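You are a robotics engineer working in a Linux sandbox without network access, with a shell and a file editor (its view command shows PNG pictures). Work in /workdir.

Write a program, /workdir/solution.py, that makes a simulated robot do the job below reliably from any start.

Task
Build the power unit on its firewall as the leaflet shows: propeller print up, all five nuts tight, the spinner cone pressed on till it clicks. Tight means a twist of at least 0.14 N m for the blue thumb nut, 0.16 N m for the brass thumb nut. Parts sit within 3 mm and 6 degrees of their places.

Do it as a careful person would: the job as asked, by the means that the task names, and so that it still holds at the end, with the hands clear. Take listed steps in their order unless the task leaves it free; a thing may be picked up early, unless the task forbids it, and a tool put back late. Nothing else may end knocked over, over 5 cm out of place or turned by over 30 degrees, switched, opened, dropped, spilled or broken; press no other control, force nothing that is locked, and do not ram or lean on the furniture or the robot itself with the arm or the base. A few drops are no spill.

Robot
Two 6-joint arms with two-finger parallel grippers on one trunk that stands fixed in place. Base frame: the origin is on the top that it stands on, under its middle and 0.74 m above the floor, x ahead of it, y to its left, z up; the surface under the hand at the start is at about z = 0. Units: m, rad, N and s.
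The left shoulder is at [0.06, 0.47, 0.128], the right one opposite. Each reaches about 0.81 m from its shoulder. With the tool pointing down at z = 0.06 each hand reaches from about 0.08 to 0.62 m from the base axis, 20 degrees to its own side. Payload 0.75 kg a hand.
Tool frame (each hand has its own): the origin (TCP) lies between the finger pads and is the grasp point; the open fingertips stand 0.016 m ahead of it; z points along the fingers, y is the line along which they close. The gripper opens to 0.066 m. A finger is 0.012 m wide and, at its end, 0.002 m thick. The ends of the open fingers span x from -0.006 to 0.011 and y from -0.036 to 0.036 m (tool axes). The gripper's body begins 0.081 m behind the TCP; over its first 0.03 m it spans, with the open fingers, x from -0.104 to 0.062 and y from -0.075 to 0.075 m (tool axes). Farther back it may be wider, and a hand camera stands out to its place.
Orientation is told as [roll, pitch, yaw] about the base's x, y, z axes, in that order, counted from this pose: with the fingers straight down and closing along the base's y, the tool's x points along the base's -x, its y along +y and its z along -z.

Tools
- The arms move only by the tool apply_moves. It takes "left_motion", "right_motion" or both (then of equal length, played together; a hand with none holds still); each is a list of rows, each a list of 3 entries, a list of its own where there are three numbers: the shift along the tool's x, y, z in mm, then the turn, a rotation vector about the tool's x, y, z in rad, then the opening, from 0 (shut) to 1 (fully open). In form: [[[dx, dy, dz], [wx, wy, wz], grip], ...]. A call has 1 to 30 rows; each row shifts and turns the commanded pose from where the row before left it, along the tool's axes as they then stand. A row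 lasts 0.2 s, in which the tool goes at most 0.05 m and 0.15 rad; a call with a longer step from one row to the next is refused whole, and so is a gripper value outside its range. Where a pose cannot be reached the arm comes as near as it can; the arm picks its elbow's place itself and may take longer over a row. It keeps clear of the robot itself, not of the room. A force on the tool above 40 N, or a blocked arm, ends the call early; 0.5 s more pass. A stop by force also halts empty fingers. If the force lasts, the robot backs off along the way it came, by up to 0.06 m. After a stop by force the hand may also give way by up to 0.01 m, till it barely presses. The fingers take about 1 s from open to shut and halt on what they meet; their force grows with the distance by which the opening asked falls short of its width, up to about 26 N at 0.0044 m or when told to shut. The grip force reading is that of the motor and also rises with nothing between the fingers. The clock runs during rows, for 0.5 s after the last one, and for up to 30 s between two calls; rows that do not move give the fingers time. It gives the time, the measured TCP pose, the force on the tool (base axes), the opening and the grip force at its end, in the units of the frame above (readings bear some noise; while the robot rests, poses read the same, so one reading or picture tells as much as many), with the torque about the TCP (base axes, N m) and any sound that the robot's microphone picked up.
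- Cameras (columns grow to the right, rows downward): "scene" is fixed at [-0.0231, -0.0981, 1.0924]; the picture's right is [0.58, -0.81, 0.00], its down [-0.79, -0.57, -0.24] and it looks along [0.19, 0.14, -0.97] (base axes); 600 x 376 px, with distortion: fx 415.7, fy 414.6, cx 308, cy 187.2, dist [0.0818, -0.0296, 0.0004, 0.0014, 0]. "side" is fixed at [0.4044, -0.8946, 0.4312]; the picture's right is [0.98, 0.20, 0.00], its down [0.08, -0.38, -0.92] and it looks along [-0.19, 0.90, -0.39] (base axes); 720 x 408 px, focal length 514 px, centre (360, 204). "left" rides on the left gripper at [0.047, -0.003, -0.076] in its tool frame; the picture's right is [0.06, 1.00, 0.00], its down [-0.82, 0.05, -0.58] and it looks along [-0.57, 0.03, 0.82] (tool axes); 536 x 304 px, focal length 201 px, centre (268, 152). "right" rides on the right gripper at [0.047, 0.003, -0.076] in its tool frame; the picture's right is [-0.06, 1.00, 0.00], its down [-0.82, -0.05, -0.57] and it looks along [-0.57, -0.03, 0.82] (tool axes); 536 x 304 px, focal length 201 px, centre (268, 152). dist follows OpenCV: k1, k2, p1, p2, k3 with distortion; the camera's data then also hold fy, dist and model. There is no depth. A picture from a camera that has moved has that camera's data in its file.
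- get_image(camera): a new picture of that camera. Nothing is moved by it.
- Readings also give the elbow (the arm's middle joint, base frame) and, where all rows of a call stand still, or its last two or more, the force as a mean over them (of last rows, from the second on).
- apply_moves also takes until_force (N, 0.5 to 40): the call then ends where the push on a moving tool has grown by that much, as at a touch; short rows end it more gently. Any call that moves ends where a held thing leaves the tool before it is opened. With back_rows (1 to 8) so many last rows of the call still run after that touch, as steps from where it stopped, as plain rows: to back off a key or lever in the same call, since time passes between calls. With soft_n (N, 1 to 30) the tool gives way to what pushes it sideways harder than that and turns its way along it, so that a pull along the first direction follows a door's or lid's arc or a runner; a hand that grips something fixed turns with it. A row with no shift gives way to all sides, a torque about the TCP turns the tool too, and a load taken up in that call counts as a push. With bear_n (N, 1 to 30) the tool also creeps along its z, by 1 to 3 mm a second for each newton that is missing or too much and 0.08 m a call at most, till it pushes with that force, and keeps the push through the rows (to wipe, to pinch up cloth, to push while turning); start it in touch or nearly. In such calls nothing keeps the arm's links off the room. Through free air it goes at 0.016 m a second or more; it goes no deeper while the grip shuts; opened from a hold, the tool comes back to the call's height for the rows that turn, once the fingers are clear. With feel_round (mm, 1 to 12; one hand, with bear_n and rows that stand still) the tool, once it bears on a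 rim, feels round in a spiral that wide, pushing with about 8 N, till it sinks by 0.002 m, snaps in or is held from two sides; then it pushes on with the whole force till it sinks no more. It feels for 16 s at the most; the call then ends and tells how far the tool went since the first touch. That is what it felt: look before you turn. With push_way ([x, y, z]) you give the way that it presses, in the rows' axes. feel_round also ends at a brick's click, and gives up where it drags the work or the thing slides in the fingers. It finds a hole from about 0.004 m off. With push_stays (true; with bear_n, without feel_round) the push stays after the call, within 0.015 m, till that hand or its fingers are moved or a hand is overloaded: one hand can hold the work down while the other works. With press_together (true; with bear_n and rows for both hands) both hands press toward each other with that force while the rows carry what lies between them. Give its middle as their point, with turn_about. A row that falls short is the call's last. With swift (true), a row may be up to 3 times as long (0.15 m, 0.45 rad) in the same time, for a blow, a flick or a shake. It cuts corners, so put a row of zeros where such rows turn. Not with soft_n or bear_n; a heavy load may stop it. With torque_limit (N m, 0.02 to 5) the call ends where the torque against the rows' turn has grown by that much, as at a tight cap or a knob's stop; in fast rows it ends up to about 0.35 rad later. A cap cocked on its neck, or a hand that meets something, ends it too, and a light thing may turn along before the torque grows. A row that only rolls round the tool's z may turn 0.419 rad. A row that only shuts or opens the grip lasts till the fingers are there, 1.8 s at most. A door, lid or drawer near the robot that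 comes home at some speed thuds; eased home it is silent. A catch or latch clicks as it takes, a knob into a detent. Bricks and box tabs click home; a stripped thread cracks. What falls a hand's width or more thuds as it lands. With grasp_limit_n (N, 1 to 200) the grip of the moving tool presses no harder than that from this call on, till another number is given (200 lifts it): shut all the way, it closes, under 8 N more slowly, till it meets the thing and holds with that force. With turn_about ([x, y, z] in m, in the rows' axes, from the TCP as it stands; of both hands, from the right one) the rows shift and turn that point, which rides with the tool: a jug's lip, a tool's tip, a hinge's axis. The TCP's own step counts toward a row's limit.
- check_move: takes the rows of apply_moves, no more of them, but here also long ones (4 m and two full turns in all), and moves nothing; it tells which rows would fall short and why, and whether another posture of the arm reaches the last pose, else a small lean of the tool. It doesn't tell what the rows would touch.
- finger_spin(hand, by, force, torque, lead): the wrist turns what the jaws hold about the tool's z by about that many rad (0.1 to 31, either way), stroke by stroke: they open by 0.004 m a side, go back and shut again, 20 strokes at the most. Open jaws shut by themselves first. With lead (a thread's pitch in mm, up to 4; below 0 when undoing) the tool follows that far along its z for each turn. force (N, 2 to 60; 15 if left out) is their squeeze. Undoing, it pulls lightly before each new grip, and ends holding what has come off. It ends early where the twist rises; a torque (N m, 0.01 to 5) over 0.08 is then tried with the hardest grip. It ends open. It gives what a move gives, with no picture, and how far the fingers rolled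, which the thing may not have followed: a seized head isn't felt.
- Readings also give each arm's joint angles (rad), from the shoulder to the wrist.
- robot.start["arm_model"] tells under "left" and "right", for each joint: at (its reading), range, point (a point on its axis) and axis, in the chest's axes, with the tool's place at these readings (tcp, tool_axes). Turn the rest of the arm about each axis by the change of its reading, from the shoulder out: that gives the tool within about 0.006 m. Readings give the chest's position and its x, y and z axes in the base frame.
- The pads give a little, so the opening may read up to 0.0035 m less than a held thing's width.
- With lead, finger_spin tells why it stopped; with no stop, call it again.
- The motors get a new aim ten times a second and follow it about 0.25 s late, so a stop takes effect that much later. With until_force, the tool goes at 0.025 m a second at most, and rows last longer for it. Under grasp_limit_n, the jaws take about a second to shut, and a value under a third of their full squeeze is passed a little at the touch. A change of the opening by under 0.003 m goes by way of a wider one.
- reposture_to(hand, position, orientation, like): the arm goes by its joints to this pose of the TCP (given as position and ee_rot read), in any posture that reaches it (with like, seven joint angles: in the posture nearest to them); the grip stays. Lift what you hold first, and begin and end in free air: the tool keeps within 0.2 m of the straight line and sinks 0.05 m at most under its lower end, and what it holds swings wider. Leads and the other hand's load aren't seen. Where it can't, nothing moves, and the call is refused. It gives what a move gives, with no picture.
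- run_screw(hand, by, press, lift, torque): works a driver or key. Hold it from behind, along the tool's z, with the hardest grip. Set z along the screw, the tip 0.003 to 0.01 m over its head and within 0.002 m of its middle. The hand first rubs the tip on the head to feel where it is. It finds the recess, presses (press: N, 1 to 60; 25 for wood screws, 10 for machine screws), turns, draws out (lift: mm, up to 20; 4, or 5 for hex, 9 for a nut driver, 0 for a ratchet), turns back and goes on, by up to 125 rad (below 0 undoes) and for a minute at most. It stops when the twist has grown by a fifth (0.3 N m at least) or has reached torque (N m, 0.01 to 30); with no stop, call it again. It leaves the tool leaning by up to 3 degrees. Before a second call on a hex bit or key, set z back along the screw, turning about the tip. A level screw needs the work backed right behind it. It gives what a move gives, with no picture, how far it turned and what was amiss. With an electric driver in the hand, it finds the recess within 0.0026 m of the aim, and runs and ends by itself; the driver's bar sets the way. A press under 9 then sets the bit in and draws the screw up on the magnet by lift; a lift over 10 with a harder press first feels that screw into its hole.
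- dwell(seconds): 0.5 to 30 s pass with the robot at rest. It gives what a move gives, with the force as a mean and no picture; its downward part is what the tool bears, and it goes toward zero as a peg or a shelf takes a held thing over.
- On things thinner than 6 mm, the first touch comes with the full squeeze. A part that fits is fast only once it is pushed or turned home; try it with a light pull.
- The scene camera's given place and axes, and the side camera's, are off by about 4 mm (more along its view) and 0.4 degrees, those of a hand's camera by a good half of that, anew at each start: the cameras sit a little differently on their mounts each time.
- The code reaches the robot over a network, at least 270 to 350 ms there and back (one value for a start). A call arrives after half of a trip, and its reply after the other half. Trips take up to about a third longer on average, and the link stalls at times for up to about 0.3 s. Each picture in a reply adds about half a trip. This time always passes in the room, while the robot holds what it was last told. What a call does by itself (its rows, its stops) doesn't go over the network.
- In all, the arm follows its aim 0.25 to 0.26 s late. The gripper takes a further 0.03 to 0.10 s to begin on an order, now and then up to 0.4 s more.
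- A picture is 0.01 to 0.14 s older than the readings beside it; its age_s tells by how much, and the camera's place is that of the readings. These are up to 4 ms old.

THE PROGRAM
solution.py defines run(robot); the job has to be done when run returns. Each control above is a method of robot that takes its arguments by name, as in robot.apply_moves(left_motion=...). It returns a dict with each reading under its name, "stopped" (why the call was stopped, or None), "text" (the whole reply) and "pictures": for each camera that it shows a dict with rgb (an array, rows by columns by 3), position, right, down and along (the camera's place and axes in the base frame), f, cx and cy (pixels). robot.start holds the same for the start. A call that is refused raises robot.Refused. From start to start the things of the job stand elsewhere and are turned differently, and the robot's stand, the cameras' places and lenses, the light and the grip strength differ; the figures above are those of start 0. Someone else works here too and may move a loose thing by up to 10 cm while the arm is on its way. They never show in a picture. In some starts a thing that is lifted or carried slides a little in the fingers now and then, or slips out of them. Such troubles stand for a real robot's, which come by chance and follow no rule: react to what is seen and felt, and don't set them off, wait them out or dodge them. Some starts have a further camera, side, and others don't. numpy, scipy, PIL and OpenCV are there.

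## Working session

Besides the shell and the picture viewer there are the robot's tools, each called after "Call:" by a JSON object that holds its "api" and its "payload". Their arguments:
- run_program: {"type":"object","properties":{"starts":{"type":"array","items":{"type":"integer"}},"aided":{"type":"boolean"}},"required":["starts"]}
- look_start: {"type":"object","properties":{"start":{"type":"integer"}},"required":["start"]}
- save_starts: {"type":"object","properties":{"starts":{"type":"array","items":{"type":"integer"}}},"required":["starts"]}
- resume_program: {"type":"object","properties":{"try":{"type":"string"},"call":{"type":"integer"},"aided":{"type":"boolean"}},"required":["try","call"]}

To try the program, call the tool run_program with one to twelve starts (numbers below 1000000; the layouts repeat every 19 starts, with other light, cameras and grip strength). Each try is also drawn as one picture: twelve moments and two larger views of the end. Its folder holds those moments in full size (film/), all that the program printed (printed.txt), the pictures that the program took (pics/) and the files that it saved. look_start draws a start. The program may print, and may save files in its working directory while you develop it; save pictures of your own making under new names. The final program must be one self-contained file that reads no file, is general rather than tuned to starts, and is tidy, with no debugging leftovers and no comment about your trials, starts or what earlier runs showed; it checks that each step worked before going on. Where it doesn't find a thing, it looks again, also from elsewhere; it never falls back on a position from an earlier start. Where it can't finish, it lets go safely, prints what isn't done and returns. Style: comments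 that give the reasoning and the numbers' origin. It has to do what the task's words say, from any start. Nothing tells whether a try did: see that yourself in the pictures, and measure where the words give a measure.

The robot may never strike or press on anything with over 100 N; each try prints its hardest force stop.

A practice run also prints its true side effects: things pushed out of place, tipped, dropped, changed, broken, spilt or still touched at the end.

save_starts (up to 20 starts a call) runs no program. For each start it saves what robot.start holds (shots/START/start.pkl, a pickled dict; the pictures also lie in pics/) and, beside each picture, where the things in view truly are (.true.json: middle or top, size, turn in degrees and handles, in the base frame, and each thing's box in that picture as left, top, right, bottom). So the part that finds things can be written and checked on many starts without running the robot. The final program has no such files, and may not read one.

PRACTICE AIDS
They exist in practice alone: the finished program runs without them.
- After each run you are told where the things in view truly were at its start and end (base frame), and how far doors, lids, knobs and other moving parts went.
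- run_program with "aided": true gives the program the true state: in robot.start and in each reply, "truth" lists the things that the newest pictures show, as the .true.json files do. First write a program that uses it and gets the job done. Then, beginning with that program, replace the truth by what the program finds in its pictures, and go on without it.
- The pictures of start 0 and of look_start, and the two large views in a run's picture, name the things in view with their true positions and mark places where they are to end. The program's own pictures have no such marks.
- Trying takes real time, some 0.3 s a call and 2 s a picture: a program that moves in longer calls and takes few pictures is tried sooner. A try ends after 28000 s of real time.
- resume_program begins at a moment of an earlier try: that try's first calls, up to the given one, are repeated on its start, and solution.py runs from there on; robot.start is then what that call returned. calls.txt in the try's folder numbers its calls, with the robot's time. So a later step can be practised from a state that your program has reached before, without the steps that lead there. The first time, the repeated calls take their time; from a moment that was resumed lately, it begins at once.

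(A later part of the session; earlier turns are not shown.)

Call:
{"api": "run_program", "payload": {"starts": [95,97,98,99,100,102,103,106,107,108,112,113], "aided": true}}

```text
start 95: the program ran to its end; ended at 1715 s after 881 calls; force stops 0; side effects: none; picture: runs/018_start95/film.png
truly, at the start (base frame, m): motor spacer middle [0.246, 0.132, 0.025], turned 102.0 degrees; motor spacer middle [0.29, 0.3, 0.025], turned 58.0 degrees; motor spacer middle [0.3, 0.368, 0.025], turned -179.0 degrees; motor spacer middle [0.17, 0.372, 0.025], turned 148.0 degrees; electric motor middle [0.345, 0.21, 0.051], turned -168.0 degrees; spinner backplate middle [0.217, -0.16, 0.024], turned -90.0 degrees; wooden propeller middle [0.397, -0.27, 0.028], turned -84.0 degrees; propeller washer middle [0.217, -0.245, 0.024], turned -90.0 degrees; blue thumb nut middle [0.13, 0.196, 0.01], turned 91.0 degrees; blue thumb nut middle [0.201, 0.338, 0.018], turned -13.0 degrees; blue thumb nut middle [0.436, 0.349, 0.018], turned 168.0 degrees; blue thumb nut middle [0.427, 0.242, 0.018], turned -144.0 degrees; brass thumb nut middle [0.191, -0.38, 0.018], turned 14.0 degrees; spinner cone middle [0.017, -0.271, 0.019], turned 56.0 degrees; firewall stand middle [0.327, -0.01, 0.044], turned -90.0 degrees; power unit project board middle [0.307, -0.01, 0.014], turned -90.0 degrees
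truly, at the end (base frame, m): motor spacer middle [0.29, -0.047, 0.046], turned 91.0 degrees; motor spacer middle [0.363, -0.045, 0.046], turned -74.0 degrees; motor spacer middle [0.363, 0.028, 0.046], turned 144.0 degrees; motor spacer middle [0.289, 0.027, 0.046], turned 169.0 degrees; electric motor middle [0.327, -0.01, 0.098], turned -180.0 degrees; spinner backplate middle [0.326, -0.009, 0.105], turned -89.0 degrees; wooden propeller middle [0.327, -0.01, 0.112], turned -90.0 degrees; propeller washer middle [0.326, -0.01, 0.119], turned -74.0 degrees; blue thumb nut middle [0.364, -0.046, 0.069], turned 32.0 degrees; blue thumb nut middle [0.289, 0.027, 0.069], turned -46.0 degrees; blue thumb nut middle [0.363, 0.028, 0.069], turned 38.0 degrees; blue thumb nut middle [0.29, -0.047, 0.069], turned 104.0 degrees; brass thumb nut middle [0.327, -0.01, 0.127], turned -87.0 degrees; spinner cone middle [0.326, -0.009, 0.135], turned 90.0 degrees; white signal plug middle [0.337, -0.792, 0.005], turned -90.0 degrees
The power unit is built. ; | t 1715

start 97: the program ran to its end; ended at 1638 s after 876 calls; force stops 0; side effects: none; picture: runs/018_start97/film.png
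truly, at the start (base frame, m): motor spacer middle [0.126, 0.198, 0.013], turned -66.0 degrees; motor spacer middle [0.204, 0.343, 0.025], turned 140.0 degrees; motor spacer middle [0.235, 0.134, 0.025], turned -46.0 degrees; motor spacer middle [0.45, 0.058, 0.025], turned 57.0 degrees; electric motor middle [0.143, -0.003, 0.051], turned -132.0 degrees; spinner backplate middle [0.217, -0.16, 0.024], turned -90.0 degrees; wooden propeller middle [0.397, -0.27, 0.028], turned -84.0 degrees; propeller washer middle [0.217, -0.245, 0.024], turned -90.0 degrees; blue thumb nut middle [0.43, 0.259, 0.018], turned 93.0 degrees; blue thumb nut middle [0.22, 0.27, 0.018], turned 136.0 degrees; blue thumb nut middle [0.274, 0.326, 0.018], turned -35.0 degrees; blue thumb nut middle [0.44, 0.0, 0.018], turned -51.0 degrees; brass thumb nut middle [0.284, -0.134, 0.018], turned 29.0 degrees; spinner cone middle [0.236, -0.458, 0.035], turned -7.0 degrees; firewall stand middle [0.327, -0.01, 0.044], turned -90.0 degrees; power unit project board middle [0.307, -0.01, 0.014], turned -90.0 degrees
truly, at the end (base frame, m): motor spacer middle [0.363, 0.027, 0.046], turned -113.0 degrees; motor spacer middle [0.289, 0.027, 0.046], turned 114.0 degrees; motor spacer middle [0.363, -0.047, 0.046], turned -44.0 degrees; motor spacer middle [0.289, -0.048, 0.046], turned 49.0 degrees; electric motor middle [0.326, -0.009, 0.098], turned -180.0 degrees; spinner backplate middle [0.326, -0.009, 0.105], turned -91.0 degrees; wooden propeller middle [0.326, -0.009, 0.112], turned -91.0 degrees; blue thumb nut middle [0.363, -0.047, 0.069], turned 65.0 degrees; blue thumb nut middle [0.363, 0.027, 0.069], turned 113.0 degrees; blue thumb nut middle [0.289, 0.027, 0.069], turned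 -85.0 degrees; blue thumb nut middle [0.289, -0.047, 0.069], turned -80.0 degrees; brass thumb nut middle [0.326, -0.009, 0.127], turned 75.0 degrees; spinner cone middle [0.326, -0.009, 0.135], turned 91.0 degrees; white signal plug middle [0.337, -0.792, 0.005], turned -90.0 degrees
The power unit is built. ; | t 1638

start 98: the program ran to its end; ended at 1614 s after 822 calls; force stops 0; side effects: none; picture: runs/018_start98/film.png
truly, at the start (base frame, m): motor spacer middle [0.146, 0.159, 0.025], turned -66.0 degrees; motor spacer middle [0.297, 0.387, 0.025], turned -163.0 degrees; motor spacer middle [0.167, 0.265, 0.025], turned 176.0 degrees; motor spacer middle [0.428, 0.323, 0.025], turned -157.0 degrees; electric motor middle [0.177, -0.007, 0.051], turned 11.0 degrees; spinner backplate middle [0.217, -0.16, 0.024], turned -90.0 degrees; wooden propeller middle [0.397, -0.27, 0.028], turned -84.0 degrees; propeller washer middle [0.217, -0.245, 0.024], turned -90.0 degrees; blue thumb nut middle [0.356, 0.124, 0.018], turned -73.0 degrees; blue thumb nut middle [0.274, 0.184, 0.018], turned 8.0 degrees; blue thumb nut middle [0.232, 0.357, 0.018], turned -74.0 degrees; blue thumb nut middle [0.467, 0.175, 0.018], turned -70.0 degrees; brass thumb nut middle [0.262, -0.269, 0.018], turned 96.0 degrees; spinner cone middle [0.217, -0.426, 0.04], turned -127.0 degrees; firewall stand middle [0.327, -0.01, 0.044], turned -90.0 degrees; power unit project board middle [0.307, -0.01, 0.014], turned -90.0 degrees
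truly, at the end (base frame, m): motor spacer middle [0.289, -0.048, 0.046], turned -64.0 degrees; motor spacer middle [0.289, 0.027, 0.046], turned 149.0 degrees; motor spacer middle [0.364, 0.026, 0.046], turned 176.0 degrees; motor spacer middle [0.363, -0.047, 0.046], turned 160.0 degrees; electric motor middle [0.327, -0.011, 0.098], turned 0.0 degrees; spinner backplate middle [0.327, -0.01, 0.105], turned -91.0 degrees; wooden propeller middle [0.026, -0.185, 0.006], turned -60.0 degrees; propeller washer middle [0.217, -0.245, 0.024], turned -90.0 degrees; blue thumb nut middle [0.289, -0.048, 0.069], turned -130.0 degrees; blue thumb nut middle [0.364, 0.026, 0.069], turned -42.0 degrees; blue thumb nut middle [0.29, 0.026, 0.069], turned -127.0 degrees; blue thumb nut middle [0.363, -0.048, 0.069], turned -111.0 degrees; brass thumb nut middle [0.262, -0.269, 0.018], turned 96.0 degrees; spinner cone middle [0.217, -0.426, 0.04], turned -127.0 degrees; white signal plug middle [0.337, -0.792, 0.005], turned -90.0 degrees
solution.py:2092: RuntimeWarning: invalid value encountered in arccos
  lean=lambda M: np.arccos(-M[2,2])/DEG
the propeller has been moved; trying again ; Stopped: the propeller could not be put on. ; Not done: propeller, washer, brass nut, cone. ; | t 1614

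start 99: the program ran to its end; ended at 1707 s after 884 calls; force stops 0; side effects: none; picture: runs/018_start99/film.png
truly, at the start (base frame, m): motor spacer middle [0.335, 0.271, 0.025], turned -128.0 degrees; motor spacer middle [0.265, 0.312, 0.025], turned -88.0 degrees; motor spacer middle [0.439, 0.342, 0.025], turned -146.0 degrees; motor spacer middle [0.184, 0.015, 0.025], turned -98.0 degrees; electric motor middle [0.341, 0.16, 0.051], turned -44.0 degrees; spinner backplate middle [0.217, -0.16, 0.024], turned -90.0 degrees; wooden propeller middle [0.397, -0.27, 0.028], turned -84.0 degrees; propeller washer middle [0.217, -0.245, 0.024], turned -90.0 degrees; blue thumb nut middle [0.133, 0.334, 0.009], turned -15.0 degrees; blue thumb nut middle [0.459, 0.379, 0.018], turned -179.0 degrees; blue thumb nut middle [0.486, 0.443, 0.006], turned -56.0 degrees; blue thumb nut middle [0.357, 0.321, 0.018], turned 16.0 degrees; brass thumb nut middle [0.213, -0.4, 0.018], turned 12.0 degrees; spinner cone middle [0.324, -0.427, 0.04], turned -158.0 degrees; firewall stand middle [0.327, -0.01, 0.044], turned -90.0 degrees; power unit project board middle [0.307, -0.01, 0.014], turned -90.0 degrees
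truly, at the end (base frame, m): motor spacer middle [0.363, -0.048, 0.046], turned -148.0 degrees; motor spacer middle [0.289, 0.027, 0.046], turned -115.0 degrees; motor spacer middle [0.364, 0.027, 0.046], turned 172.0 degrees; motor spacer middle [0.289, -0.047, 0.046], turned -109.0 degrees; electric motor middle [0.327, -0.011, 0.098], turned -90.0 degrees; spinner backplate middle [0.326, -0.01, 0.105], turned -90.0 degrees; wooden propeller middle [0.327, -0.01, 0.112], turned -90.0 degrees; propeller washer middle [0.327, -0.01, 0.119], turned -72.0 degrees; blue thumb nut middle [0.289, 0.027, 0.069], turned -44.0 degrees; blue thumb nut middle [0.363, -0.047, 0.069], turned 128.0 degrees; blue thumb nut middle [0.363, 0.027, 0.069], turned -39.0 degrees; blue thumb nut middle [0.289, -0.047, 0.069], turned -57.0 degrees; brass thumb nut middle [0.327, -0.011, 0.127], turned 35.0 degrees; spinner cone middle [0.326, -0.01, 0.135], turned -90.0 degrees
The power unit is built. ; | t 1707

start 100: the program ran to its end; ended at 1854 s after 963 calls; force stops 0; side effects: none; picture: runs/018_start100/film.png
truly, at the start (base frame, m): motor spacer middle [0.433, 0.403, 0.007], turned 180.0 degrees; motor spacer middle [0.257, -0.104, 0.025], turned -163.0 degrees; motor spacer middle [0.178, -0.119, 0.006], turned 90.0 degrees; motor spacer middle [0.201, 0.054, 0.025], turned -71.0 degrees; electric motor middle [0.382, 0.151, 0.051], turned 133.0 degrees; spinner backplate middle [0.267, -0.21, 0.024], turned -90.0 degrees; wooden propeller middle [0.447, -0.32, 0.028], turned -84.0 degrees; propeller washer middle [0.267, -0.295, 0.024], turned -90.0 degrees; blue thumb nut middle [0.195, 0.146, 0.018], turned -119.0 degrees;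 blue thumb nut middle [0.26, -0.069, 0.018], turned -141.0 degrees; blue thumb nut middle [0.511, 0.274, 0.018], turned -19.0 degrees; blue thumb nut middle [0.303, 0.051, 0.018], turned -108.0 degrees; brass thumb nut middle [0.322, -0.39, 0.018], turned -31.0 degrees; spinner cone middle [0.045, -0.302, 0.019], turned -35.0 degrees; firewall stand middle [0.377, -0.06, 0.044], turned -90.0 degrees; power unit project board middle [0.357, -0.06, 0.014], turned -90.0 degrees
truly, at the end (base frame, m): motor spacer middle [0.413, -0.024, 0.046], turned 144.0 degrees; motor spacer middle [0.414, -0.098, 0.046], turned 177.0 degrees; motor spacer middle [0.339, -0.099, 0.046], turned 142.0 degrees; motor spacer middle [0.339, -0.024, 0.046], turned -83.0 degrees; electric motor middle [0.376, -0.061, 0.098], turned -179.0 degrees; spinner backplate middle [0.376, -0.061, 0.105], turned -84.0 degrees; wooden propeller middle [0.375, -0.061, 0.112], turned -90.0 degrees; propeller washer middle [0.376, -0.061, 0.119], turned -63.0 degrees; blue thumb nut middle [0.339, -0.025, 0.069], turned -136.0 degrees; blue thumb nut middle [0.339, -0.099, 0.069], turned 125.0 degrees; blue thumb nut middle [0.413, -0.024, 0.069], turned -59.0 degrees; blue thumb nut middle [0.413, -0.098, 0.069], turned -162.0 degrees; brass thumb nut middle [0.376, -0.061, 0.127], turned 1.0 degrees; spinner cone middle [0.376, -0.061, 0.135], turned 90.0 degrees; firewall stand middle [0.376, -0.061, 0.044], turned -89.0 degrees; power unit project board middle [0.357, -0.06, 0.014], turned -90.0 degrees
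the blue nut has been moved; trying again ; The power unit is built. ; | t 1854

start 102: the program ran to its end; ended at 948 s after 483 calls; force stops 0; side effects: none; picture: runs/018_start102/film.png
truly, at the start (base frame, m): motor spacer middle [0.345, 0.224, 0.025], turned 95.0 degrees; motor spacer middle [0.3, 0.233, 0.025], turned 125.0 degrees; motor spacer middle [0.239, -0.027, 0.025], turned 178.0 degrees; motor spacer middle [0.475, -0.032, 0.025], turned 65.0 degrees; electric motor middle [0.455, 0.221, 0.051], turned -69.0 degrees; spinner backplate middle [0.267, -0.11, 0.024], turned -90.0 degrees; wooden propeller middle [0.447, -0.22, 0.028], turned -84.0 degrees; propeller washer middle [0.267, -0.195, 0.024], turned -90.0 degrees; blue thumb nut middle [0.297, 0.428, 0.018], turned 131.0 degrees; blue thumb nut middle [0.214, 0.242, 0.018], turned 173.0 degrees; blue thumb nut middle [0.167, 0.289, 0.006], turned -177.0 degrees; blue thumb nut middle [0.237, 0.163, 0.018], turned 138.0 degrees; brass thumb nut middle [0.361, -0.146, 0.018], turned 15.0 degrees; spinner cone middle [0.248, -0.255, 0.04], turned -151.0 degrees; firewall stand middle [0.377, 0.04, 0.044], turned -90.0 degrees; power unit project board middle [0.357, 0.04, 0.014], turned -90.0 degrees
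truly, at the end (base frame, m): motor spacer middle [0.414, 0.076, 0.047], turned 97.0 degrees; motor spacer middle [0.339, 0.077, 0.047], turned 101.0 degrees; motor spacer middle [0.412, 0.002, 0.047], turned 160.0 degrees; motor spacer middle [0.338, 0.003, 0.047], turned 72.0 degrees; electric motor middle [0.376, 0.04, 0.098], turned -91.0 degrees; spinner backplate middle [0.267, -0.11, 0.024], turned -90.0 degrees; wooden propeller middle [0.447, -0.22, 0.028], turned -84.0 degrees; propeller washer middle [0.267, -0.195, 0.024], turned -90.0 degrees; blue thumb nut middle [0.34, 0.077, 0.074], turned 81.0 degrees; blue thumb nut middle [0.339, 0.003, 0.074], turned -158.0 degrees; blue thumb nut middle [0.414, 0.076, 0.074], turned 156.0 degrees; blue thumb nut middle [0.413, 0.002, 0.069], turned -149.0 degrees; brass thumb nut middle [0.361, -0.146, 0.018], turned 15.0 degrees; spinner cone middle [0.248, -0.255, 0.04], turned -151.0 degrees; white signal plug middle [0.387, -0.742, 0.005], turned -90.0 degrees; white signal lead middle [0.28, -0.77, 0.002]
the fingers have caught beside a blue nut; trying again ; Stopped: a blue nut could not be tightened. ; Not done: blue nut, backplate, propeller, washer, brass nut, cone. ; | t 948

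start 103: the program ran to its end; ended at 1662 s after 853 calls; force stops 0; side effects: none; picture: runs/018_start103/film.png
truly, at the start (base frame, m): motor spacer middle [0.201, 0.383, 0.025], turned 170.0 degrees; motor spacer middle [0.148, 0.279, 0.025], turned -151.0 degrees; motor spacer middle [0.206, 0.277, 0.025], turned 85.0 degrees; motor spacer middle [0.2, 0.008, 0.025], turned 157.0 degrees; electric motor middle [0.411, 0.201, 0.051], turned -74.0 degrees; spinner backplate middle [0.217, -0.16, 0.024], turned -90.0 degrees; wooden propeller middle [0.397, -0.27, 0.028], turned -84.0 degrees; propeller washer middle [0.217, -0.245, 0.024], turned -90.0 degrees; blue thumb nut middle [0.411, 0.396, 0.018], turned -55.0 degrees; blue thumb nut middle [0.272, 0.358, 0.018], turned -152.0 degrees; blue thumb nut middle [0.193, 0.103, 0.018], turned 91.0 degrees; blue thumb nut middle [0.282, 0.204, 0.018], turned -101.0 degrees; brass thumb nut middle [0.341, -0.246, 0.018], turned 99.0 degrees; spinner cone middle [0.193, -0.432, 0.04], turned -13.0 degrees; firewall stand middle [0.327, -0.01, 0.044], turned -90.0 degrees; power unit leaflet middle [0.595, 0.029, 0.133], turned -89.0 degrees
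truly, at the end (base frame, m): motor spacer middle [0.289, 0.027, 0.046], turned 138.0 degrees; motor spacer middle [0.364, 0.027, 0.046], turned -73.0 degrees; motor spacer middle [0.364, -0.047, 0.046], turned -49.0 degrees; motor spacer middle [0.289, -0.046, 0.046], turned 138.0 degrees; electric motor middle [0.327, -0.01, 0.098], turned -90.0 degrees; spinner backplate middle [0.327, -0.009, 0.105], turned -90.0 degrees; wooden propeller middle [0.327, -0.01, 0.112], turned -90.0 degrees; propeller washer middle [0.327, -0.01, 0.119], turned -78.0 degrees; blue thumb nut middle [0.363, 0.027, 0.069], turned -141.0 degrees; blue thumb nut middle [0.289, 0.027, 0.069], turned 161.0 degrees; blue thumb nut middle [0.289, -0.047, 0.069], turned -27.0 degrees; blue thumb nut middle [0.363, -0.047, 0.069], turned -142.0 degrees; brass thumb nut middle [0.327, -0.01, 0.127], turned 106.0 degrees; spinner cone middle [0.327, -0.009, 0.135], turned -91.0 degrees; white signal plug middle [0.337, -0.792, 0.005], turned -90.0 degrees
The power unit is built. ; | t 1661

start 106: the program ran to its end; ended at 1597 s after 796 calls; force stops 0; side effects: none; picture: runs/018_start106/film.png
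truly, at the start (base frame, m): motor spacer middle [0.388, 0.216, 0.025], turned -137.0 degrees; motor spacer middle [0.165, 0.268, 0.025], turned -17.0 degrees; motor spacer middle [0.369, 0.375, 0.025], turned -149.0 degrees; motor spacer middle [0.246, 0.367, 0.025], turned 110.0 degrees; electric motor middle [0.468, 0.46, 0.051], turned -20.0 degrees; spinner backplate middle [0.217, -0.11, 0.024], turned -90.0 degrees; wooden propeller middle [0.397, -0.22, 0.028], turned -84.0 degrees; propeller washer middle [0.217, -0.195, 0.024], turned -90.0 degrees; blue thumb nut middle [0.24, 0.183, 0.018], turned 64.0 degrees; blue thumb nut middle [0.276, 0.233, 0.018], turned -17.0 degrees; blue thumb nut middle [0.513, 0.35, 0.006], turned -12.0 degrees; blue thumb nut middle [0.219, 0.416, 0.018], turned -128.0 degrees; brass thumb nut middle [0.24, -0.241, 0.018], turned 78.0 degrees; spinner cone middle [0.322, -0.312, 0.04], turned -77.0 degrees; firewall stand middle [0.327, 0.04, 0.044], turned -90.0 degrees; power unit project board middle [0.307, 0.04, 0.014], turned -90.0 degrees
truly, at the end (base frame, m): motor spacer middle [0.364, 0.003, 0.046], turned -164.0 degrees; motor spacer middle [0.289, 0.003, 0.046], turned -12.0 degrees; motor spacer middle [0.364, 0.078, 0.046], turned -175.0 degrees; motor spacer middle [0.289, 0.077, 0.046], turned 99.0 degrees; electric motor middle [0.326, 0.04, 0.098], turned -90.0 degrees; spinner backplate middle [0.326, 0.041, 0.105], turned -107.0 degrees; wooden propeller middle [0.326, 0.041, 0.112], turned -91.0 degrees; propeller washer middle [0.326, 0.04, 0.119], turned -154.0 degrees; blue thumb nut middle [0.364, 0.004, 0.069], turned 70.0 degrees; blue thumb nut middle [0.29, 0.003, 0.069], turned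 -70.0 degrees; blue thumb nut middle [0.363, 0.078, 0.069], turned -160.0 degrees; blue thumb nut middle [0.289, 0.077, 0.069], turned 143.0 degrees; brass thumb nut middle [0.326, 0.04, 0.127], turned 5.0 degrees; spinner cone middle [0.326, 0.041, 0.135], turned 90.0 degrees; white signal plug middle [0.337, -0.742, 0.005], turned -90.0 degrees; white signal lead middle [0.23, -0.77, 0.002]
the spacer has been moved; trying again ; The power unit is built. ; | t 1597

start 107: the program ran to its end; ended at 1963 s after 1022 calls; force stops 0; side effects: none; picture: runs/018_start107/film.png
truly, at the start (base frame, m): motor spacer middle [0.204, 0.116, 0.025], turned 115.0 degrees; motor spacer middle [0.261, 0.001, 0.025], turned -177.0 degrees; motor spacer middle [0.475, 0.006, 0.025], turned 108.0 degrees; motor spacer middle [0.218, -0.244, 0.025], turned -102.0 degrees; electric motor middle [0.463, 0.141, 0.051], turned 144.0 degrees; spinner backplate middle [0.267, -0.21, 0.024], turned -90.0 degrees; wooden propeller middle [0.447, -0.32, 0.028], turned -84.0 degrees; propeller washer middle [0.267, -0.295, 0.024], turned -90.0 degrees; blue thumb nut middle [0.239, 0.335, 0.018], turned 54.0 degrees; blue thumb nut middle [0.167, 0.267, 0.006], turned -157.0 degrees; blue thumb nut middle [0.551, 0.348, 0.006], turned 20.0 degrees; blue thumb nut middle [0.487, 0.273, 0.018], turned 16.0 degrees; brass thumb nut middle [0.356, -0.303, 0.018], turned -141.0 degrees; spinner cone middle [0.271, -0.487, 0.04], turned -85.0 degrees; firewall stand middle [0.377, -0.06, 0.044], turned -90.0 degrees; power unit project board middle [0.357, -0.06, 0.014], turned -90.0 degrees
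truly, at the end (base frame, m): motor spacer middle [0.414, -0.022, 0.046], turned 94.0 degrees; motor spacer middle [0.414, -0.097, 0.046], turned 165.0 degrees; motor spacer middle [0.34, -0.023, 0.046], turned 91.0 degrees; motor spacer middle [0.339, -0.097, 0.046], turned -109.0 degrees; electric motor middle [0.377, -0.06, 0.098], turned 90.0 degrees; spinner backplate middle [0.376, -0.06, 0.105], turned -90.0 degrees; wooden propeller middle [0.377, -0.06, 0.112], turned -90.0 degrees; propeller washer middle [0.377, -0.06, 0.119], turned -45.0 degrees; blue thumb nut middle [0.413, -0.023, 0.069], turned -123.0 degrees; blue thumb nut middle [0.339, -0.023, 0.069], turned -22.0 degrees; blue thumb nut middle [0.413, -0.097, 0.069], turned -151.0 degrees; blue thumb nut middle [0.339, -0.097, 0.069], turned -28.0 degrees; brass thumb nut middle [0.377, -0.06, 0.127], turned -167.0 degrees; spinner cone middle [0.376, -0.06, 0.135], turned 90.0 degrees; firewall stand middle [0.376, -0.06, 0.044], turned -90.0 degrees; power unit project board middle [0.357, -0.06, 0.014], turned -90.0 degrees
solution.py:2092: RuntimeWarning: invalid value encountered in arccos
  lean=lambda M: np.arccos(-M[2,2])/DEG
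the spacer has been moved; trying again ; The power unit is built. ; | t 1962

start 108: the program ran to its end; ended at 1803 s after 887 calls; force stops 0; side effects: none; picture: runs/018_start108/film.png
truly, at the start (base frame, m): motor spacer middle [0.211, 0.231, 0.025], turned 46.0 degrees; motor spacer middle [0.405, 0.318, 0.025], turned -166.0 degrees; motor spacer middle [0.52, 0.326, 0.025], turned -96.0 degrees; motor spacer middle [0.377, -0.059, 0.025], turned 95.0 degrees; electric motor middle [0.271, 0.498, 0.051], turned 37.0 degrees; spinner backplate middle [0.267, -0.06, 0.024], turned -90.0 degrees; wooden propeller middle [0.447, -0.17, 0.028], turned -84.0 degrees; propeller washer middle [0.267, -0.145, 0.024], turned -90.0 degrees; blue thumb nut middle [0.183, 0.189, 0.009], turned -86.0 degrees; blue thumb nut middle [0.485, 0.223, 0.018], turned -153.0 degrees; blue thumb nut middle [0.417, 0.404, 0.018], turned -4.0 degrees; blue thumb nut middle [0.532, 0.414, 0.009], turned -168.0 degrees; brass thumb nut middle [0.362, -0.167, 0.018], turned 129.0 degrees; spinner cone middle [0.067, -0.068, 0.019], turned -4.0 degrees; firewall stand middle [0.377, 0.09, 0.044], turned -90.0 degrees; power unit project board middle [0.357, 0.09, 0.014], turned -90.0 degrees
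truly, at the end (base frame, m): motor spacer middle [0.34, 0.053, 0.046], turned 51.0 degrees; motor spacer middle [0.339, 0.128, 0.046], turned 164.0 degrees; motor spacer middle [0.414, 0.128, 0.046], turned 13.0 degrees; motor spacer middle [0.413, 0.054, 0.046], turned 89.0 degrees; electric motor middle [0.376, 0.09, 0.098], turned 0.0 degrees; spinner backplate middle [0.377, 0.09, 0.105], turned -76.0 degrees; wooden propeller middle [0.376, 0.09, 0.112], turned -90.0 degrees; propeller washer middle [0.377, 0.09, 0.119], turned -90.0 degrees; blue thumb nut middle [0.34, 0.054, 0.069], turned -59.0 degrees; blue thumb nut middle [0.414, 0.054, 0.069], turned 132.0 degrees; blue thumb nut middle [0.339, 0.128, 0.069], turned -84.0 degrees; blue thumb nut middle [0.413, 0.128, 0.069], turned -20.0 degrees; brass thumb nut middle [0.376, 0.09, 0.127], turned -175.0 degrees; spinner cone middle [0.377, 0.09, 0.135], turned -90.0 degrees; white signal plug middle [0.387, -0.692, 0.005], turned -90.0 degrees; white signal lead middle [0.281, -0.72, 0.002]
The power unit is built. ; | t 1803

start 112: the program ran to its end; ended at 1591 s after 814 calls; force stops 0; side effects: none; picture: runs/018_start112/film.png
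truly, at the start (base frame, m): motor spacer middle [0.344, 0.313, 0.025], turned 8.0 degrees; motor spacer middle [0.501, 0.296, 0.025], turned 165.0 degrees; motor spacer middle [0.237, -0.037, 0.025], turned 93.0 degrees; motor spacer middle [0.359, -0.222, 0.025], turned 137.0 degrees; electric motor middle [0.252, 0.344, 0.051], turned 2.0 degrees; spinner backplate middle [0.267, -0.21, 0.024], turned -90.0 degrees; wooden propeller middle [0.447, -0.32, 0.028], turned -84.0 degrees; propeller washer middle [0.267, -0.295, 0.024], turned -90.0 degrees; blue thumb nut middle [0.269, 0.019, 0.018], turned -39.0 degrees; blue thumb nut middle [0.287, 0.135, 0.018], turned 54.0 degrees; blue thumb nut middle [0.227, 0.227, 0.018], turned -137.0 degrees; blue thumb nut middle [0.248, 0.096, 0.018], turned 85.0 degrees; brass thumb nut middle [0.219, -0.087, 0.018], turned 133.0 degrees; spinner cone middle [0.237, -0.457, 0.04], turned -73.0 degrees; firewall stand middle [0.377, -0.06, 0.044], turned -90.0 degrees; power unit project board middle [0.357, -0.06, 0.014], turned -90.0 degrees
truly, at the end (base frame, m): motor spacer middle [0.413, -0.025, 0.046], turned -74.0 degrees; motor spacer middle [0.339, -0.024, 0.046], turned 138.0 degrees; motor spacer middle [0.413, -0.099, 0.046], turned 78.0 degrees; motor spacer middle [0.339, -0.097, 0.046], turned 160.0 degrees; electric motor middle [0.376, -0.062, 0.098], turned 90.0 degrees; spinner backplate middle [0.376, -0.061, 0.105], turned -99.0 degrees; wooden propeller middle [0.376, -0.061, 0.112], turned -91.0 degrees; propeller washer middle [0.376, -0.061, 0.119], turned -63.0 degrees; blue thumb nut middle [0.339, -0.098, 0.069], turned -79.0 degrees; blue thumb nut middle [0.339, -0.024, 0.069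], turned 13.0 degrees; blue thumb nut middle [0.413, -0.024, 0.069], turned 113.0 degrees; blue thumb nut middle [0.413, -0.098, 0.069], turned 47.0 degrees; brass thumb nut middle [0.376, -0.062, 0.127], turned 121.0 degrees; spinner cone middle [0.376, -0.061, 0.135], turned -90.0 degrees; firewall stand middle [0.376, -0.061, 0.044], turned -90.0 degrees; power unit project board middle [0.357, -0.06, 0.014], turned -90.0 degrees
the spacer has been moved; trying again ; The power unit is built. ; | t 1591

start 113: the program ran to its end; ended at 1615 s after 835 calls; force stops 0; side effects: none; picture: runs/018_start113/film.png
truly, at the start (base frame, m): motor spacer middle [0.182, -0.012, 0.013], turned -135.0 degrees; motor spacer middle [0.31, 0.144, 0.025], turned 100.0 degrees; motor spacer middle [0.193, -0.125, 0.025], turned 176.0 degrees; motor spacer middle [0.193, -0.224, 0.025], turned 176.0 degrees; electric motor middle [0.201, 0.061, 0.051], turned 175.0 degrees; spinner backplate middle [0.267, -0.21, 0.024], turned -90.0 degrees; wooden propeller middle [0.447, -0.32, 0.028], turned -84.0 degrees; propeller washer middle [0.267, -0.295, 0.024], turned -90.0 degrees; blue thumb nut middle [0.308, 0.069, 0.018], turned 30.0 degrees; blue thumb nut middle [0.47, 0.372, 0.018], turned -101.0 degrees; blue thumb nut middle [0.334, 0.336, 0.018], turned 138.0 degrees; blue thumb nut middle [0.384, 0.322, 0.018], turned -82.0 degrees; brass thumb nut middle [0.207, -0.337, 0.018], turned 178.0 degrees; spinner cone middle [0.302, -0.414, 0.04], turned 111.0 degrees; firewall stand middle [0.377, -0.06, 0.044], turned -90.0 degrees; power unit project board middle [0.357, -0.06, 0.014], turned -90.0 degrees
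truly, at the end (base frame, m): motor spacer middle [0.34, -0.023, 0.046], turned -77.0 degrees; motor spacer middle [0.414, -0.023, 0.046], turned 89.0 degrees; motor spacer middle [0.414, -0.097, 0.046], turned 145.0 degrees; motor spacer middle [0.34, -0.097, 0.046], turned 179.0 degrees; electric motor middle [0.377, -0.06, 0.098], turned -180.0 degrees; spinner backplate middle [0.377, -0.059, 0.105], turned -87.0 degrees; wooden propeller middle [0.377, -0.06, 0.112], turned -90.0 degrees; propeller washer middle [0.377, -0.06, 0.119], turned -51.0 degrees; blue thumb nut middle [0.34, -0.097, 0.069], turned -14.0 degrees; blue thumb nut middle [0.339, -0.023, 0.069], turned 176.0 degrees; blue thumb nut middle [0.413, -0.023, 0.069], turned -158.0 degrees; blue thumb nut middle [0.414, -0.097, 0.069], turned 162.0 degrees; brass thumb nut middle [0.377, -0.06, 0.127], turned -154.0 degrees; spinner cone middle [0.377, -0.059, 0.135], turned -88.0 degrees; firewall stand middle [0.376, -0.06, 0.044], turned -90.0 degrees; power unit project board middle [0.357, -0.06, 0.014], turned -90.0 degrees
The power unit is built. ; | t 1614
```

```bash
cd /workdir && cat dev/f6.py && timeout 100 python3 dev/f6.py 018 | cut -c1-260; grep -n "STEP propeller" runs/018_start98/out.txt
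```

```text
import sys,re,glob
for d in sorted(glob.glob('runs/%s_start*'%sys.argv[1])):
    out=''
    for l in open(d+'/out.txt'):
        w=l.split()
        if 'STEP' in l: out+=' |'+l.split('STEP')[1].strip()[:5]+':'
        elif ' plan ASIDE' in l: out+='a'
        elif ' pressed ' in l: out+='+' if 'True' in l else '-'
        elif 'NOT SEEN' in l: out+='?'
        elif 'HUNT' in l: out+='h'
        elif 'PRINT' in l and 'built' not in l: out+='!'
        elif 'SCREW' in l: out+='s'
        elif 'END' in l: out+=' END %s calls t=%s cpu=%s'%tuple(w[:3])
    print(d[-2:],out)
00  |space:a+++a+ |motor:+ |blue :-+++!h+ssss |backp:+ |prope:+ |washe:+ |brass:+s |cone:a+ END 963 calls t=1854 cpu=58
02  |space:+++-+ |motor:+ |blue :++++s!s!s!s!s!s!!! END 483 calls t=948 cpu=32
03  |space:++++ |motor:+ |blue :++-++ssss |backp:+ |prope:+ |washe:+ |brass:+s |cone:+ END 853 calls t=1661 cpu=45
06  |space:!h++++ |motor:+ |blue :++++ssss |backp:+ |prope:+ |washe:+ |brass:+s |cone:+ END 796 calls t=1597 cpu=44
07  |space:!h++++ |motor:+ |blue :+aa+a++ssss |backp:+ |prope:+ |washe:+ |brass:+s |cone:+ END 1022 calls t=1962 cpu=56
08  |space:++++ |motor:+ |blue :+a+a++ssss |backp:+ |prope:a+ |washe:-+ |brass:+s |cone:a+ END 887 calls t=1803 cpu=49
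12  |space:+!h+++ |motor:+ |blue :++++ssss |backp:+ |prope:+ |washe:+ |brass:+s |cone:+ END 814 calls t=1591 cpu=44
13  |space:++++ |motor:+ |blue :++a++ssss |backp:+ |prope:+ |washe:+ |brass:+s |cone:+ END 835 calls t=1614 cpu=42
95  |space:++-++ |motor:+ |blue :++a++ssss |backp:+ |prope:+ |washe:+ |brass:+s |cone:a+ END 881 calls t=1715 cpu=51
97  |space:++++ |motor:+ |blue :++++ssss |backp:-+ |prope:-+ |washe:+ |brass:+s |cone:a+ END 876 calls t=1638 cpu=51
98  |space:++-+-+ |motor:+ |blue :++-+-+ssss |backp:+ |prope:aaaa!haaaaa!! END 822 calls t=1614 cpu=52
99  |space:++-++ |motor:+ |blue :aa++++ssss |backp:+ |prope:+ |washe:+ |brass:+s |cone:+ END 884 calls t=1707 cpu=45
624:656 1238 34 STEP propeller
```

```bash
cd /workdir && awk '/STEP propeller/{f=1} f' runs/018_start98/out.txt | cut -c1-230 | head -150
```

```text
656 1238 34 STEP propeller
656 1238 34 INSPECT propeller
660 1251 35      fit gauge [0.73, 0.76] merit 115 d [1.1, -0.4, -0.0] [0.0, 0.0, 6.3]
660 1251 35      fit gauge [0.73, 0.76] merit 115 d [1.1, -0.4, -0.0] [0.0, 0.0, 16.3]
660 1251 35      fit gauge [0.73, 0.76] merit 115 d [1.1, -0.4, -0.0] [0.0, 0.0, -3.7]
660 1251 35      fit gauge [0.35, 0.15] merit 2 d [2.6, -3.1, 0.0] [0.0, 0.0, -13.0]
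660 1251 35   inspected at [70.5, -260.0, 27.5] tilt 0.0 yaw 96.3 ERR [0.5, -0.0, -0.5] true tilt 0 dyaw 0.3
660 1251 35   plan ASIDE right cost 0.2 lean 0/nan goal [-275.0, -175.0, 0.0] tilt 0 q [1.6, -0.17, 2.12, 0.01, 1.16, -0.05]
663 1258 36      fit take [0.88] merit 63 d [-0.1, 0.3, 0.1] [-0.2, -0.3, -0.0]
664 1260 36      glide to z 34.0 off [0.1, 0.3, -0.2] F [0.5, 0.2, 2.8]
665 1262 36      glide to z 28.0 off [0.4, 0.6, 0.1] F [1.5, 0.9, 3.6]
667 1265 36   taken opening 0.0209 pinch [2.9, 0.0, 11.2]
669 1270 36      fit gauge [0.76] merit 39 d [0.3, 0.3, 1.0] [-0.2, 0.0, -0.3]
669 1270 36      fit gauge [0.78] merit 41 d [0.3, 0.0, 1.5] [-0.3, 0.0, -0.3]
669 1270 36   gauged at [-273.9, -176.3, 104.6] tilt 1.3 yaw 89.5 ERR [0.1, -0.3, 0.6] true tilt 1 dyaw 0.5 bias [0.3, 0.1, -0.0]
671 1275 36      glide to z 8.0 off [2.2, -0.8, -0.3] F [0.1, 0.2, 4.1]
672 1277 36      bear 2  8.0 off [2.3, -0.0, -2.6] F [0.6, 1.1, 6.7]
674 1282 36   put down
674 1282 36 INSPECT propeller
678 1289 36      fit gauge [0.88, 0.77] merit 109 d [-0.3, -0.1, -0.1] [-0.1, -0.0, 9.7]
678 1289 36      fit gauge [0.88, 0.77] merit 109 d [-0.3, -0.1, -0.1] [-0.1, -0.0, -0.3]
678 1289 36      fit gauge [0.88, 0.77] merit 109 d [-0.3, -0.1, -0.1] [-0.1, -0.0, 19.7]
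678 1289 37      fit gauge [0.91, 0.79] merit 114 d [-0.6, -0.4, -11.1] [-6.2, 4.2, 4.7]
678 1289 37      fit gauge [0.91, 0.78] merit 114 d [-0.8, 0.2, -2.5] [-1.0, 6.9, 9.7]
678 1289 37      fit gauge [0.91, 0.78] merit 114 d [0.2, 0.3, -0.9] [-0.2, -0.9, 0.0]
678 1289 37   inspected at [-272.7, -175.3, 5.4] tilt 0.1 yaw 89.7 ERR [0.3, 0.7, -0.6] true tilt 0 dyaw -0.3
678 1289 37   plan ASIDE right cost 0.2 lean 0/0 goal [-275.0, -175.0, 0.0] tilt 0 q [1.6, -0.17, 2.12, 0.01, 1.16, -0.05]
681 1297 37    look right False [-0.4 -0.4  0.1] [0.04 0.08 0.09]
681 1297 37      fit take [0.84] merit 59 d [0.0, 0.2, -0.1] [-0.2, 0.1, 0.1]
682 1300 37      glide to z 12.0 off [-0.4, 0.0, 0.1] F [0.7, 1.1, 3.3]
683 1301 37      glide to z 6.0 off [-0.4, -0.5, -0.2] F [-0.8, 0.9, 4.1]
685 1305 37   taken opening 0.0209 pinch [1.8, 0.0, 11.6]
687 1307 37      fit gauge [0.73] merit 37 d [0.2, 0.3, 0.8] [0.0, 0.0, -0.1]
687 1307 37      fit gauge [0.72] merit 37 d [0.2, 0.2, 0.9] [0.0, 0.0, -0.1]
687 1307 37   gauged at [-275.4, -174.2, 107.2] tilt 0.0 yaw 90.0 ERR [-0.4, -0.2, 0.2] true tilt 0 dyaw -0.0 bias [0.2, 0.2, -0.1]
689 1312 37      glide to z 8.1 off [-0.6, -0.3, 0.0] F [-0.9, 1.0, 1.9]
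690 1314 37      bear 2  8.0 off [-0.2, -0.5, -2.6] F [-0.2, 0.5, 7.0]
692 1318 37   put down
692 1318 37 INSPECT propeller
694 1323 37    look right False [ 0.3 -0.8 -0.1] [-0.03  0.02  0.12]
696 1327 38      fit gauge [0.74, 0.88] merit 115 d [0.2, -0.6, -0.0] [0.1, -0.0, -19.9]
696 1327 38      fit gauge [0.74, 0.88] merit 115 d [0.2, -0.6, -0.0] [0.1, -0.0, -9.9]
696 1327 38      fit gauge [0.73, 0.88] merit 114 d [0.2, -0.6, -0.0] [0.1, -0.0, 20.1]
696 1327 38      fit gauge [0.74, 0.88] merit 116 d [0.8, -0.7, -2.2] [-0.1, -8.9, -10.0]
696 1327 38      fit gauge [0.74, 0.88] merit 116 d [-0.7, -0.7, -2.2] [-0.3, 6.7, 10.0]
696 1327 38      fit gauge [0.74, 0.88] merit 116 d [-0.7, -0.7, -2.2] [1.3, 6.8, -9.9]
696 1327 38   inspected at [-274.8, -175.1, 5.5] tilt 0.1 yaw 90.1 ERR [0.2, -0.1, -0.5] true tilt 0 dyaw 0.1
696 1327 38   plan ASIDE right cost 0.2 lean 0/0 goal [-275.0, -175.0, 0.0] tilt 0 q [1.6, -0.17, 2.12, 0.01, 1.16, -0.05]
700 1340 39    look right False [-0.3 -0.4  0.1] [-0.11  0.02  0.05]
700 1340 39      fit take [0.84] merit 58 d [-0.4, 0.2, -0.1] [-0.4, 0.1, 0.0]
701 1342 39      glide to z 12.0 off [-1.4, -0.6, 0.2] F [-0.7, 0.1, 3.7]
702 1344 39      glide to z 6.0 off [0.2, 0.2, 0.4] F [-1.0, -0.5, 3.8]
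704 1348 39   taken opening 0.0209 pinch [2.9, 0.0, 12.2]
706 1349 39      fit gauge [0.68] merit 33 d [0.3, 0.4, 1.1] [-0.1, 0.0, -0.3]
706 1349 39      fit gauge [0.71] merit 36 d [0.3, 0.3, 1.4] [-0.3, 0.0, -0.2]
706 1349 39   gauged at [-274.6, -174.9, 105.7] tilt 0.1 yaw 90.0 ERR [0.4, 0.1, 0.7] true tilt 0 dyaw 0.0 bias [0.6, 0.3, -0.2]
708 1354 39      glide to z 8.0 off [-0.2, 0.8, 0.3] F [0.6, 0.1, 3.0]
709 1356 39      bear 2  8.0 off [-0.2, 0.7, -2.2] F [0.7, -0.2, 6.7]
711 1360 39   put down
711 1360 39 INSPECT propeller
715 1372 39      fit gauge [0.79, 0.74] merit 119 d [-0.6, -0.2, -0.0] [0.0, 0.1, 10.1]
715 1372 39      fit gauge [0.79, 0.74] merit 119 d [-0.6, -0.2, -0.0] [0.0, 0.1, -9.9]
715 1372 39      fit gauge [0.79, 0.74] merit 119 d [-0.6, -0.2, -0.0] [0.0, 0.1, 0.1]
715 1372 40      fit gauge [0.88, 0.73] merit 129 d [0.0, -0.2, -1.0] [-0.3, 4.0, -0.2]
715 1372 40      fit gauge [0.88, 0.73] merit 129 d [-1.3, -0.9, -11.1] [-5.9, 9.7, 5.1]
715 1372 40      fit gauge [0.88, 0.72] merit 129 d [-0.2, 0.2, -11.1] [5.9, -1.1, 4.7]
715 1372 40      fit gauge [0.11, 0.16] merit 0 d [-2.6, -0.0, -0.0] [0.0, -0.0, -7.0]
715 1372 40      fit gauge [0.17, 0.1] merit 0 d [0.5, 0.7, -0.0] [-0.0, 0.0, 8.6]
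715 1372 40      fit gauge [0.29, 0.27] merit 0 d [3.3, -0.5, -0.1] [-8.1, -0.5, -5.9]
715 1372 40      fit gauge [0.29, 0.27] merit 0 d [0.8, 2.6, -0.7] [-16.9, -16.4, -40.9]
715 1372 40      fit gauge [0.01, 0.13] merit 0 d [-3.7, 1.2, -0.0] [0.0, 3.9, -2.1]
715 1372 40      fit gauge [0.3, 0.27] merit 0 d [-7.1, 3.6, 1.1] [0.6, 27.5, 5.1]
715 1372 40      fit gauge [0.12, 0.23] merit 0 d [-2.6, 5.6, -1.5] [0.8, 3.1, -1.4]
715 1372 40      fit gauge [0.3, 0.3] merit 0 d [-7.5, 4.8, -0.2] [9.2, 11.7, -28.5]
715 1372 40      fit gauge [0.19, 0.35] merit 1 d [-4.1, 1.1, 0.0] [0.0, -0.0, -0.6]
715 1372 40   inspected at [-275.6, -174.5, 5.5] tilt 0.1 yaw 90.1 ERR [-0.6, 0.5, -0.5] true tilt 0 dyaw 0.1
715 1372 40   plan ASIDE right cost 0.2 lean 0/0 goal [-275.0, -175.0, 0.0] tilt 0 q [1.6, -0.17, 2.12, 0.01, 1.16, -0.05]
718 1380 40      fit take [0.01] merit 0 d [0.0, -0.0, -0.0] [-0.0, 0.0, -0.0]
718 1380 40 PRINT the propeller has been moved; trying again
718 1380 40   RECOVER 0.0399
719 1383 40 INSPECT propeller
723 1390 41    look right False [-0.  -0.9 -0. ] [-0.03  0.08  0.11]
723 1390 41      fit gauge [0.01, 0.02] merit 0 d [0.3, 1.4, -0.0] [0.0, -0.0, 2.4]
723 1390 41      fit gauge [0.02, 0.02] merit 0 d [-13.5, -0.8, 0.0] [-0.0, -0.0, 10.4]
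723 1390 41      fit gauge [0.07, 0.02] merit 0 d [-31.9, 13.7, 0.0] [0.0, -0.0, 31.7]
723 1390 41      fit gauge [0.37, 0.03] merit 5 d [-44.0, 37.5, 10.3] [-18.9, -25.2, -5.5]
723 1390 41      fit gauge [0.02, 0.01] merit 0 d [-0.3, 2.7, 0.3] [-3.0, -0.7, 1.1]
723 1390 41      fit gauge [0.02, 0.01] merit 0 d [0.2, 0.2, -0.1] [0.2, -1.3, 0.6]
725 1395 42      fit gauge [0.01, 0.02, 0.01] merit 0 d [1.3, 1.2, -0.0] [0.0, -0.0, 0.7]
725 1395 42      fit gauge [0.03, 0.03, 0.02] merit 0 d [-34.3, -7.6, 0.0] [0.0, -0.0, 8.6]
725 1395 42      fit gauge [0.06, 0.03, 0.05] merit 0 d [-32.8, 12.2, 0.0] [0.0, -0.0, 25.2]
725 1395 42      fit gauge [0.01, 0.02, 0.01] merit 0 d [0.9, 0.2, -0.2] [-1.0, -4.5, -2.5]
725 1395 42      fit gauge [0.02, 0.01, 0.02] merit 0 d [3.0, -7.5, 0.8] [-1.8, 4.2, 1.7]
725 1395 42      fit gauge [0.02, 0.01, 0.02] merit 0 d [-1.1, 0.3, 0.5] [4.3, 13.0, 8.4]
725 1395 42   HUNT propeller (array([-0.27559396, -0.17453341,  0.00545404]),) {'surveys': 0}
725 1395 43      fit gauge [0.78, 0.74] merit 106 d [0.3, -7.4, -0.0] [0.1, 0.0, 0.6]
725 1395 43      fit gauge [0.78, 0.74] merit 106 d [0.3, -7.4, -0.0] [0.1, 0.0, 10.6]
725 1395 43      fit gauge [0.78, 0.74] merit 106 d [0.3, -7.4, -0.0] [0.1, 0.0, -9.4]
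725 1395 43      fit gauge [0.79, 0.74] merit 106 d [0.9, -8.0, -9.5] [-5.1, -4.8, -4.9]
725 1395 43      fit gauge [0.79, 0.74] merit 108 d [-0.7, -0.3, -0.7] [0.7, 1.2, -0.5]
725 1395 43      fit gauge [0.79, 0.74] merit 107 d [0.5, -7.0, -5.8] [5.5, -5.4, -14.9]
725 1395 43   hunted True at [-332.4, -214.2, 5.5] tilt 0.1 yaw 90.6 ERR [0.6, -0.2, -0.5] true tilt 0 dyaw 0.6
727 1400 43    look right False [ 0.6 -0.9 -0.2] [0.06 0.07 0.06]
729 1405 43      fit gauge [0.8, 0.87] merit 137 d [-0.5, -0.2, -0.0] [0.0, -0.0, 0.6]
729 1405 43      fit gauge [0.8, 0.87] merit 137 d [-0.5, -0.2, -0.0] [0.0, -0.0, 20.6]
729 1405 43      fit gauge [0.8, 0.87] merit 137 d [-0.5, -0.2, -0.0] [0.0, -0.0, -9.4]
729 1405 44      fit gauge [0.8, 0.9] merit 141 d [-1.1, -0.6, -6.4] [-4.3, 4.5, -14.5]
729 1405 44      fit gauge [0.81, 0.89] merit 142 d [-0.5, 0.6, -15.0] [8.3, -2.0, 0.7]
729 1405 44      fit gauge [0.81, 0.89] merit 141 d [-1.1, 0.4, -10.4] [6.3, 3.5, -4.3]
729 1405 44      fit gauge [0.19, 0.32] merit 0 d [3.0, 1.2, 0.0] [-0.0, 0.0, 2.4]
729 1405 44   inspected at [-332.9, -214.4, 5.5] tilt 0.0 yaw 90.6 ERR [0.1, -0.4, -0.5] true tilt 0 dyaw 0.6
729 1405 44   plan ASIDE right cost 0.4 lean 0/0 goal [-300.0, -175.0, 0.0] tilt 0 q [1.7, -0.16, 2.12, 0.01, 1.16, -0.49]
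732 1412 44    look right False [-0.6 -0.4 -0.2] [-0.04 -0.03  0.1 ]
732 1412 44      fit take [0.85] merit 60 d [-0.7, 0.6, -0.1] [-0.4, -0.0, 0.0]
733 1414 44      glide to z 12.0 off [-0.5, 1.0, 0.3] F [0.7, 0.8, 4.2]
734 1416 44      glide to z 6.0 off [-0.3, -0.1, 0.9] F [0.2, 0.7, 4.6]
736 1420 44   taken opening 0.0209 pinch [2.2, 0.0, 12.3]
738 1423 44      fit gauge [0.69] merit 34 d [0.2, 0.3, 0.8] [0.1, 0.1, -0.4]
738 1423 44      fit gauge [0.7] merit 35 d [0.1, 0.3, 1.6] [-0.1, -0.0, -0.4]
738 1423 44   gauged at [-298.8, -174.5, 107.7] tilt 0.2 yaw 119.5 ERR [0.2, -0.5, 0.7] true tilt 0 dyaw -0.5 bias [0.5, 0.6, -0.0]
740 1428 45      glide to z 8.5 off [-1.6, -0.2, 0.5] F [-0.5, 0.3, 3.5]
741 1430 45      bear 2  8.0 off [-1.0, 0.4, -2.6] F [-1.1, 0.4, 7.8]
743 1434 45   put down
743 1434 45 INSPECT propeller
747 1443 45      fit gauge [0.85, 0.67] merit 102 d [-0.3, -0.1, -0.1] [-0.0, -0.0, 10.2]
747 1443 45      fit gauge [0.85, 0.67] merit 102 d [-0.3, -0.1, -0.1] [-0.0, -0.0, 0.2]
747 1443 45      fit gauge [0.85, 0.67] merit 102 d [-0.3, -0.1, -0.1] [-0.0, -0.0, -19.8]
747 1443 45      fit gauge [0.87, 0.73] merit 109 d [0.1, 0.6, -2.7] [5.7, -6.4, -4.8]
747 1443 45      fit gauge [0.87, 0.73] merit 109 d [-1.0, -0.4, -2.7] [-5.0, 5.3, -4.8]
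747 1443 45      fit gauge [0.87, 0.73] merit 110 d [0.3, 0.1, -5.5] [0.3, -8.5, 0.1]
747 1443 45   inspected at [-301.3, -174.1, 5.4] tilt 0.0 yaw 120.2 ERR [0.7, -0.1, -0.6] true tilt 0 dyaw 0.2
747 1443 46   plan ASIDE right cost 0.3 lean 0/0 goal [-300.0, -175.0, 0.0] tilt 0 q [1.7, -0.16, 2.12, 0.01, 1.16, -0.49]
750 1452 46    look right False [-0.5 -0.8  0.1] [-0.06  0.02  0.03]
750 1452 46      fit take [0.83] merit 58 d [-0.4, -0.0, -0.1] [-0.3, -0.0, -0.1]
751 1454 46      glide to z 12.0 off [-1.2, 0.8, 0.1] F [-0.1, 0.6, 3.2]
752 1456 46      glide to z 6.0 off [-1.1, 0.6, 0.7] F [-1.0, 0.5, 4.4]
753 1457 46      glide to z 6.0 off [-0.5, 0.2, -0.3] F [-1.8, 1.4, 3.9]
755 1461 46   taken opening 0.0209 pinch [2.8, 0.0, 11.5]
757 1463 46      fit gauge [0.69] merit 34 d [0.2, 0.3, 0.6] [0.1, 0.1, -0.6]
757 1463 46      fit gauge [0.75] merit 38 d [0.3, 0.1, 1.7] [-0.2, -0.1, -0.5]
757 1463 46   gauged at [-300.6, -176.1, 106.3] tilt 0.2 yaw 119.8 ERR [0.4, -0.1, 0.3] true tilt 0 dyaw -0.2 bias [0.6, 0.6, -0.2]
759 1468 46      glide to z 8.1 off [-0.5, -1.0, -0.5] F [0.2, 0.6, 3.5]
760 1470 46      bear 2  8.0 off [-0.2, -1.0, -3.1] F [0.0, 0.7, 6.7]
762 1474 46   put down
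762 1474 46 INSPECT propeller
767 1492 47      fit gauge [0.78, 0.75] merit 118 d [-0.3, -0.4, -0.1] [-0.0, 0.0, 19.9]
767 1492 47      fit gauge [0.78, 0.75] merit 118 d [-0.3, -0.4, -0.1] [-0.0, 0.0, 9.9]
767 1492 47      fit gauge [0.78, 0.74] merit 118 d [-0.3, -0.4, -0.1] [-0.0, 0.0, -10.1]
767 1492 47      fit gauge [0.79, 0.86] merit 134 d [-0.1, -0.4, -2.8] [3.5, -2.5, -5.2]
767 1492 47      fit gauge [0.8, 0.86] merit 134 d [-1.1, -1.4, -2.8] [-7.3, 9.3, -5.0]
```

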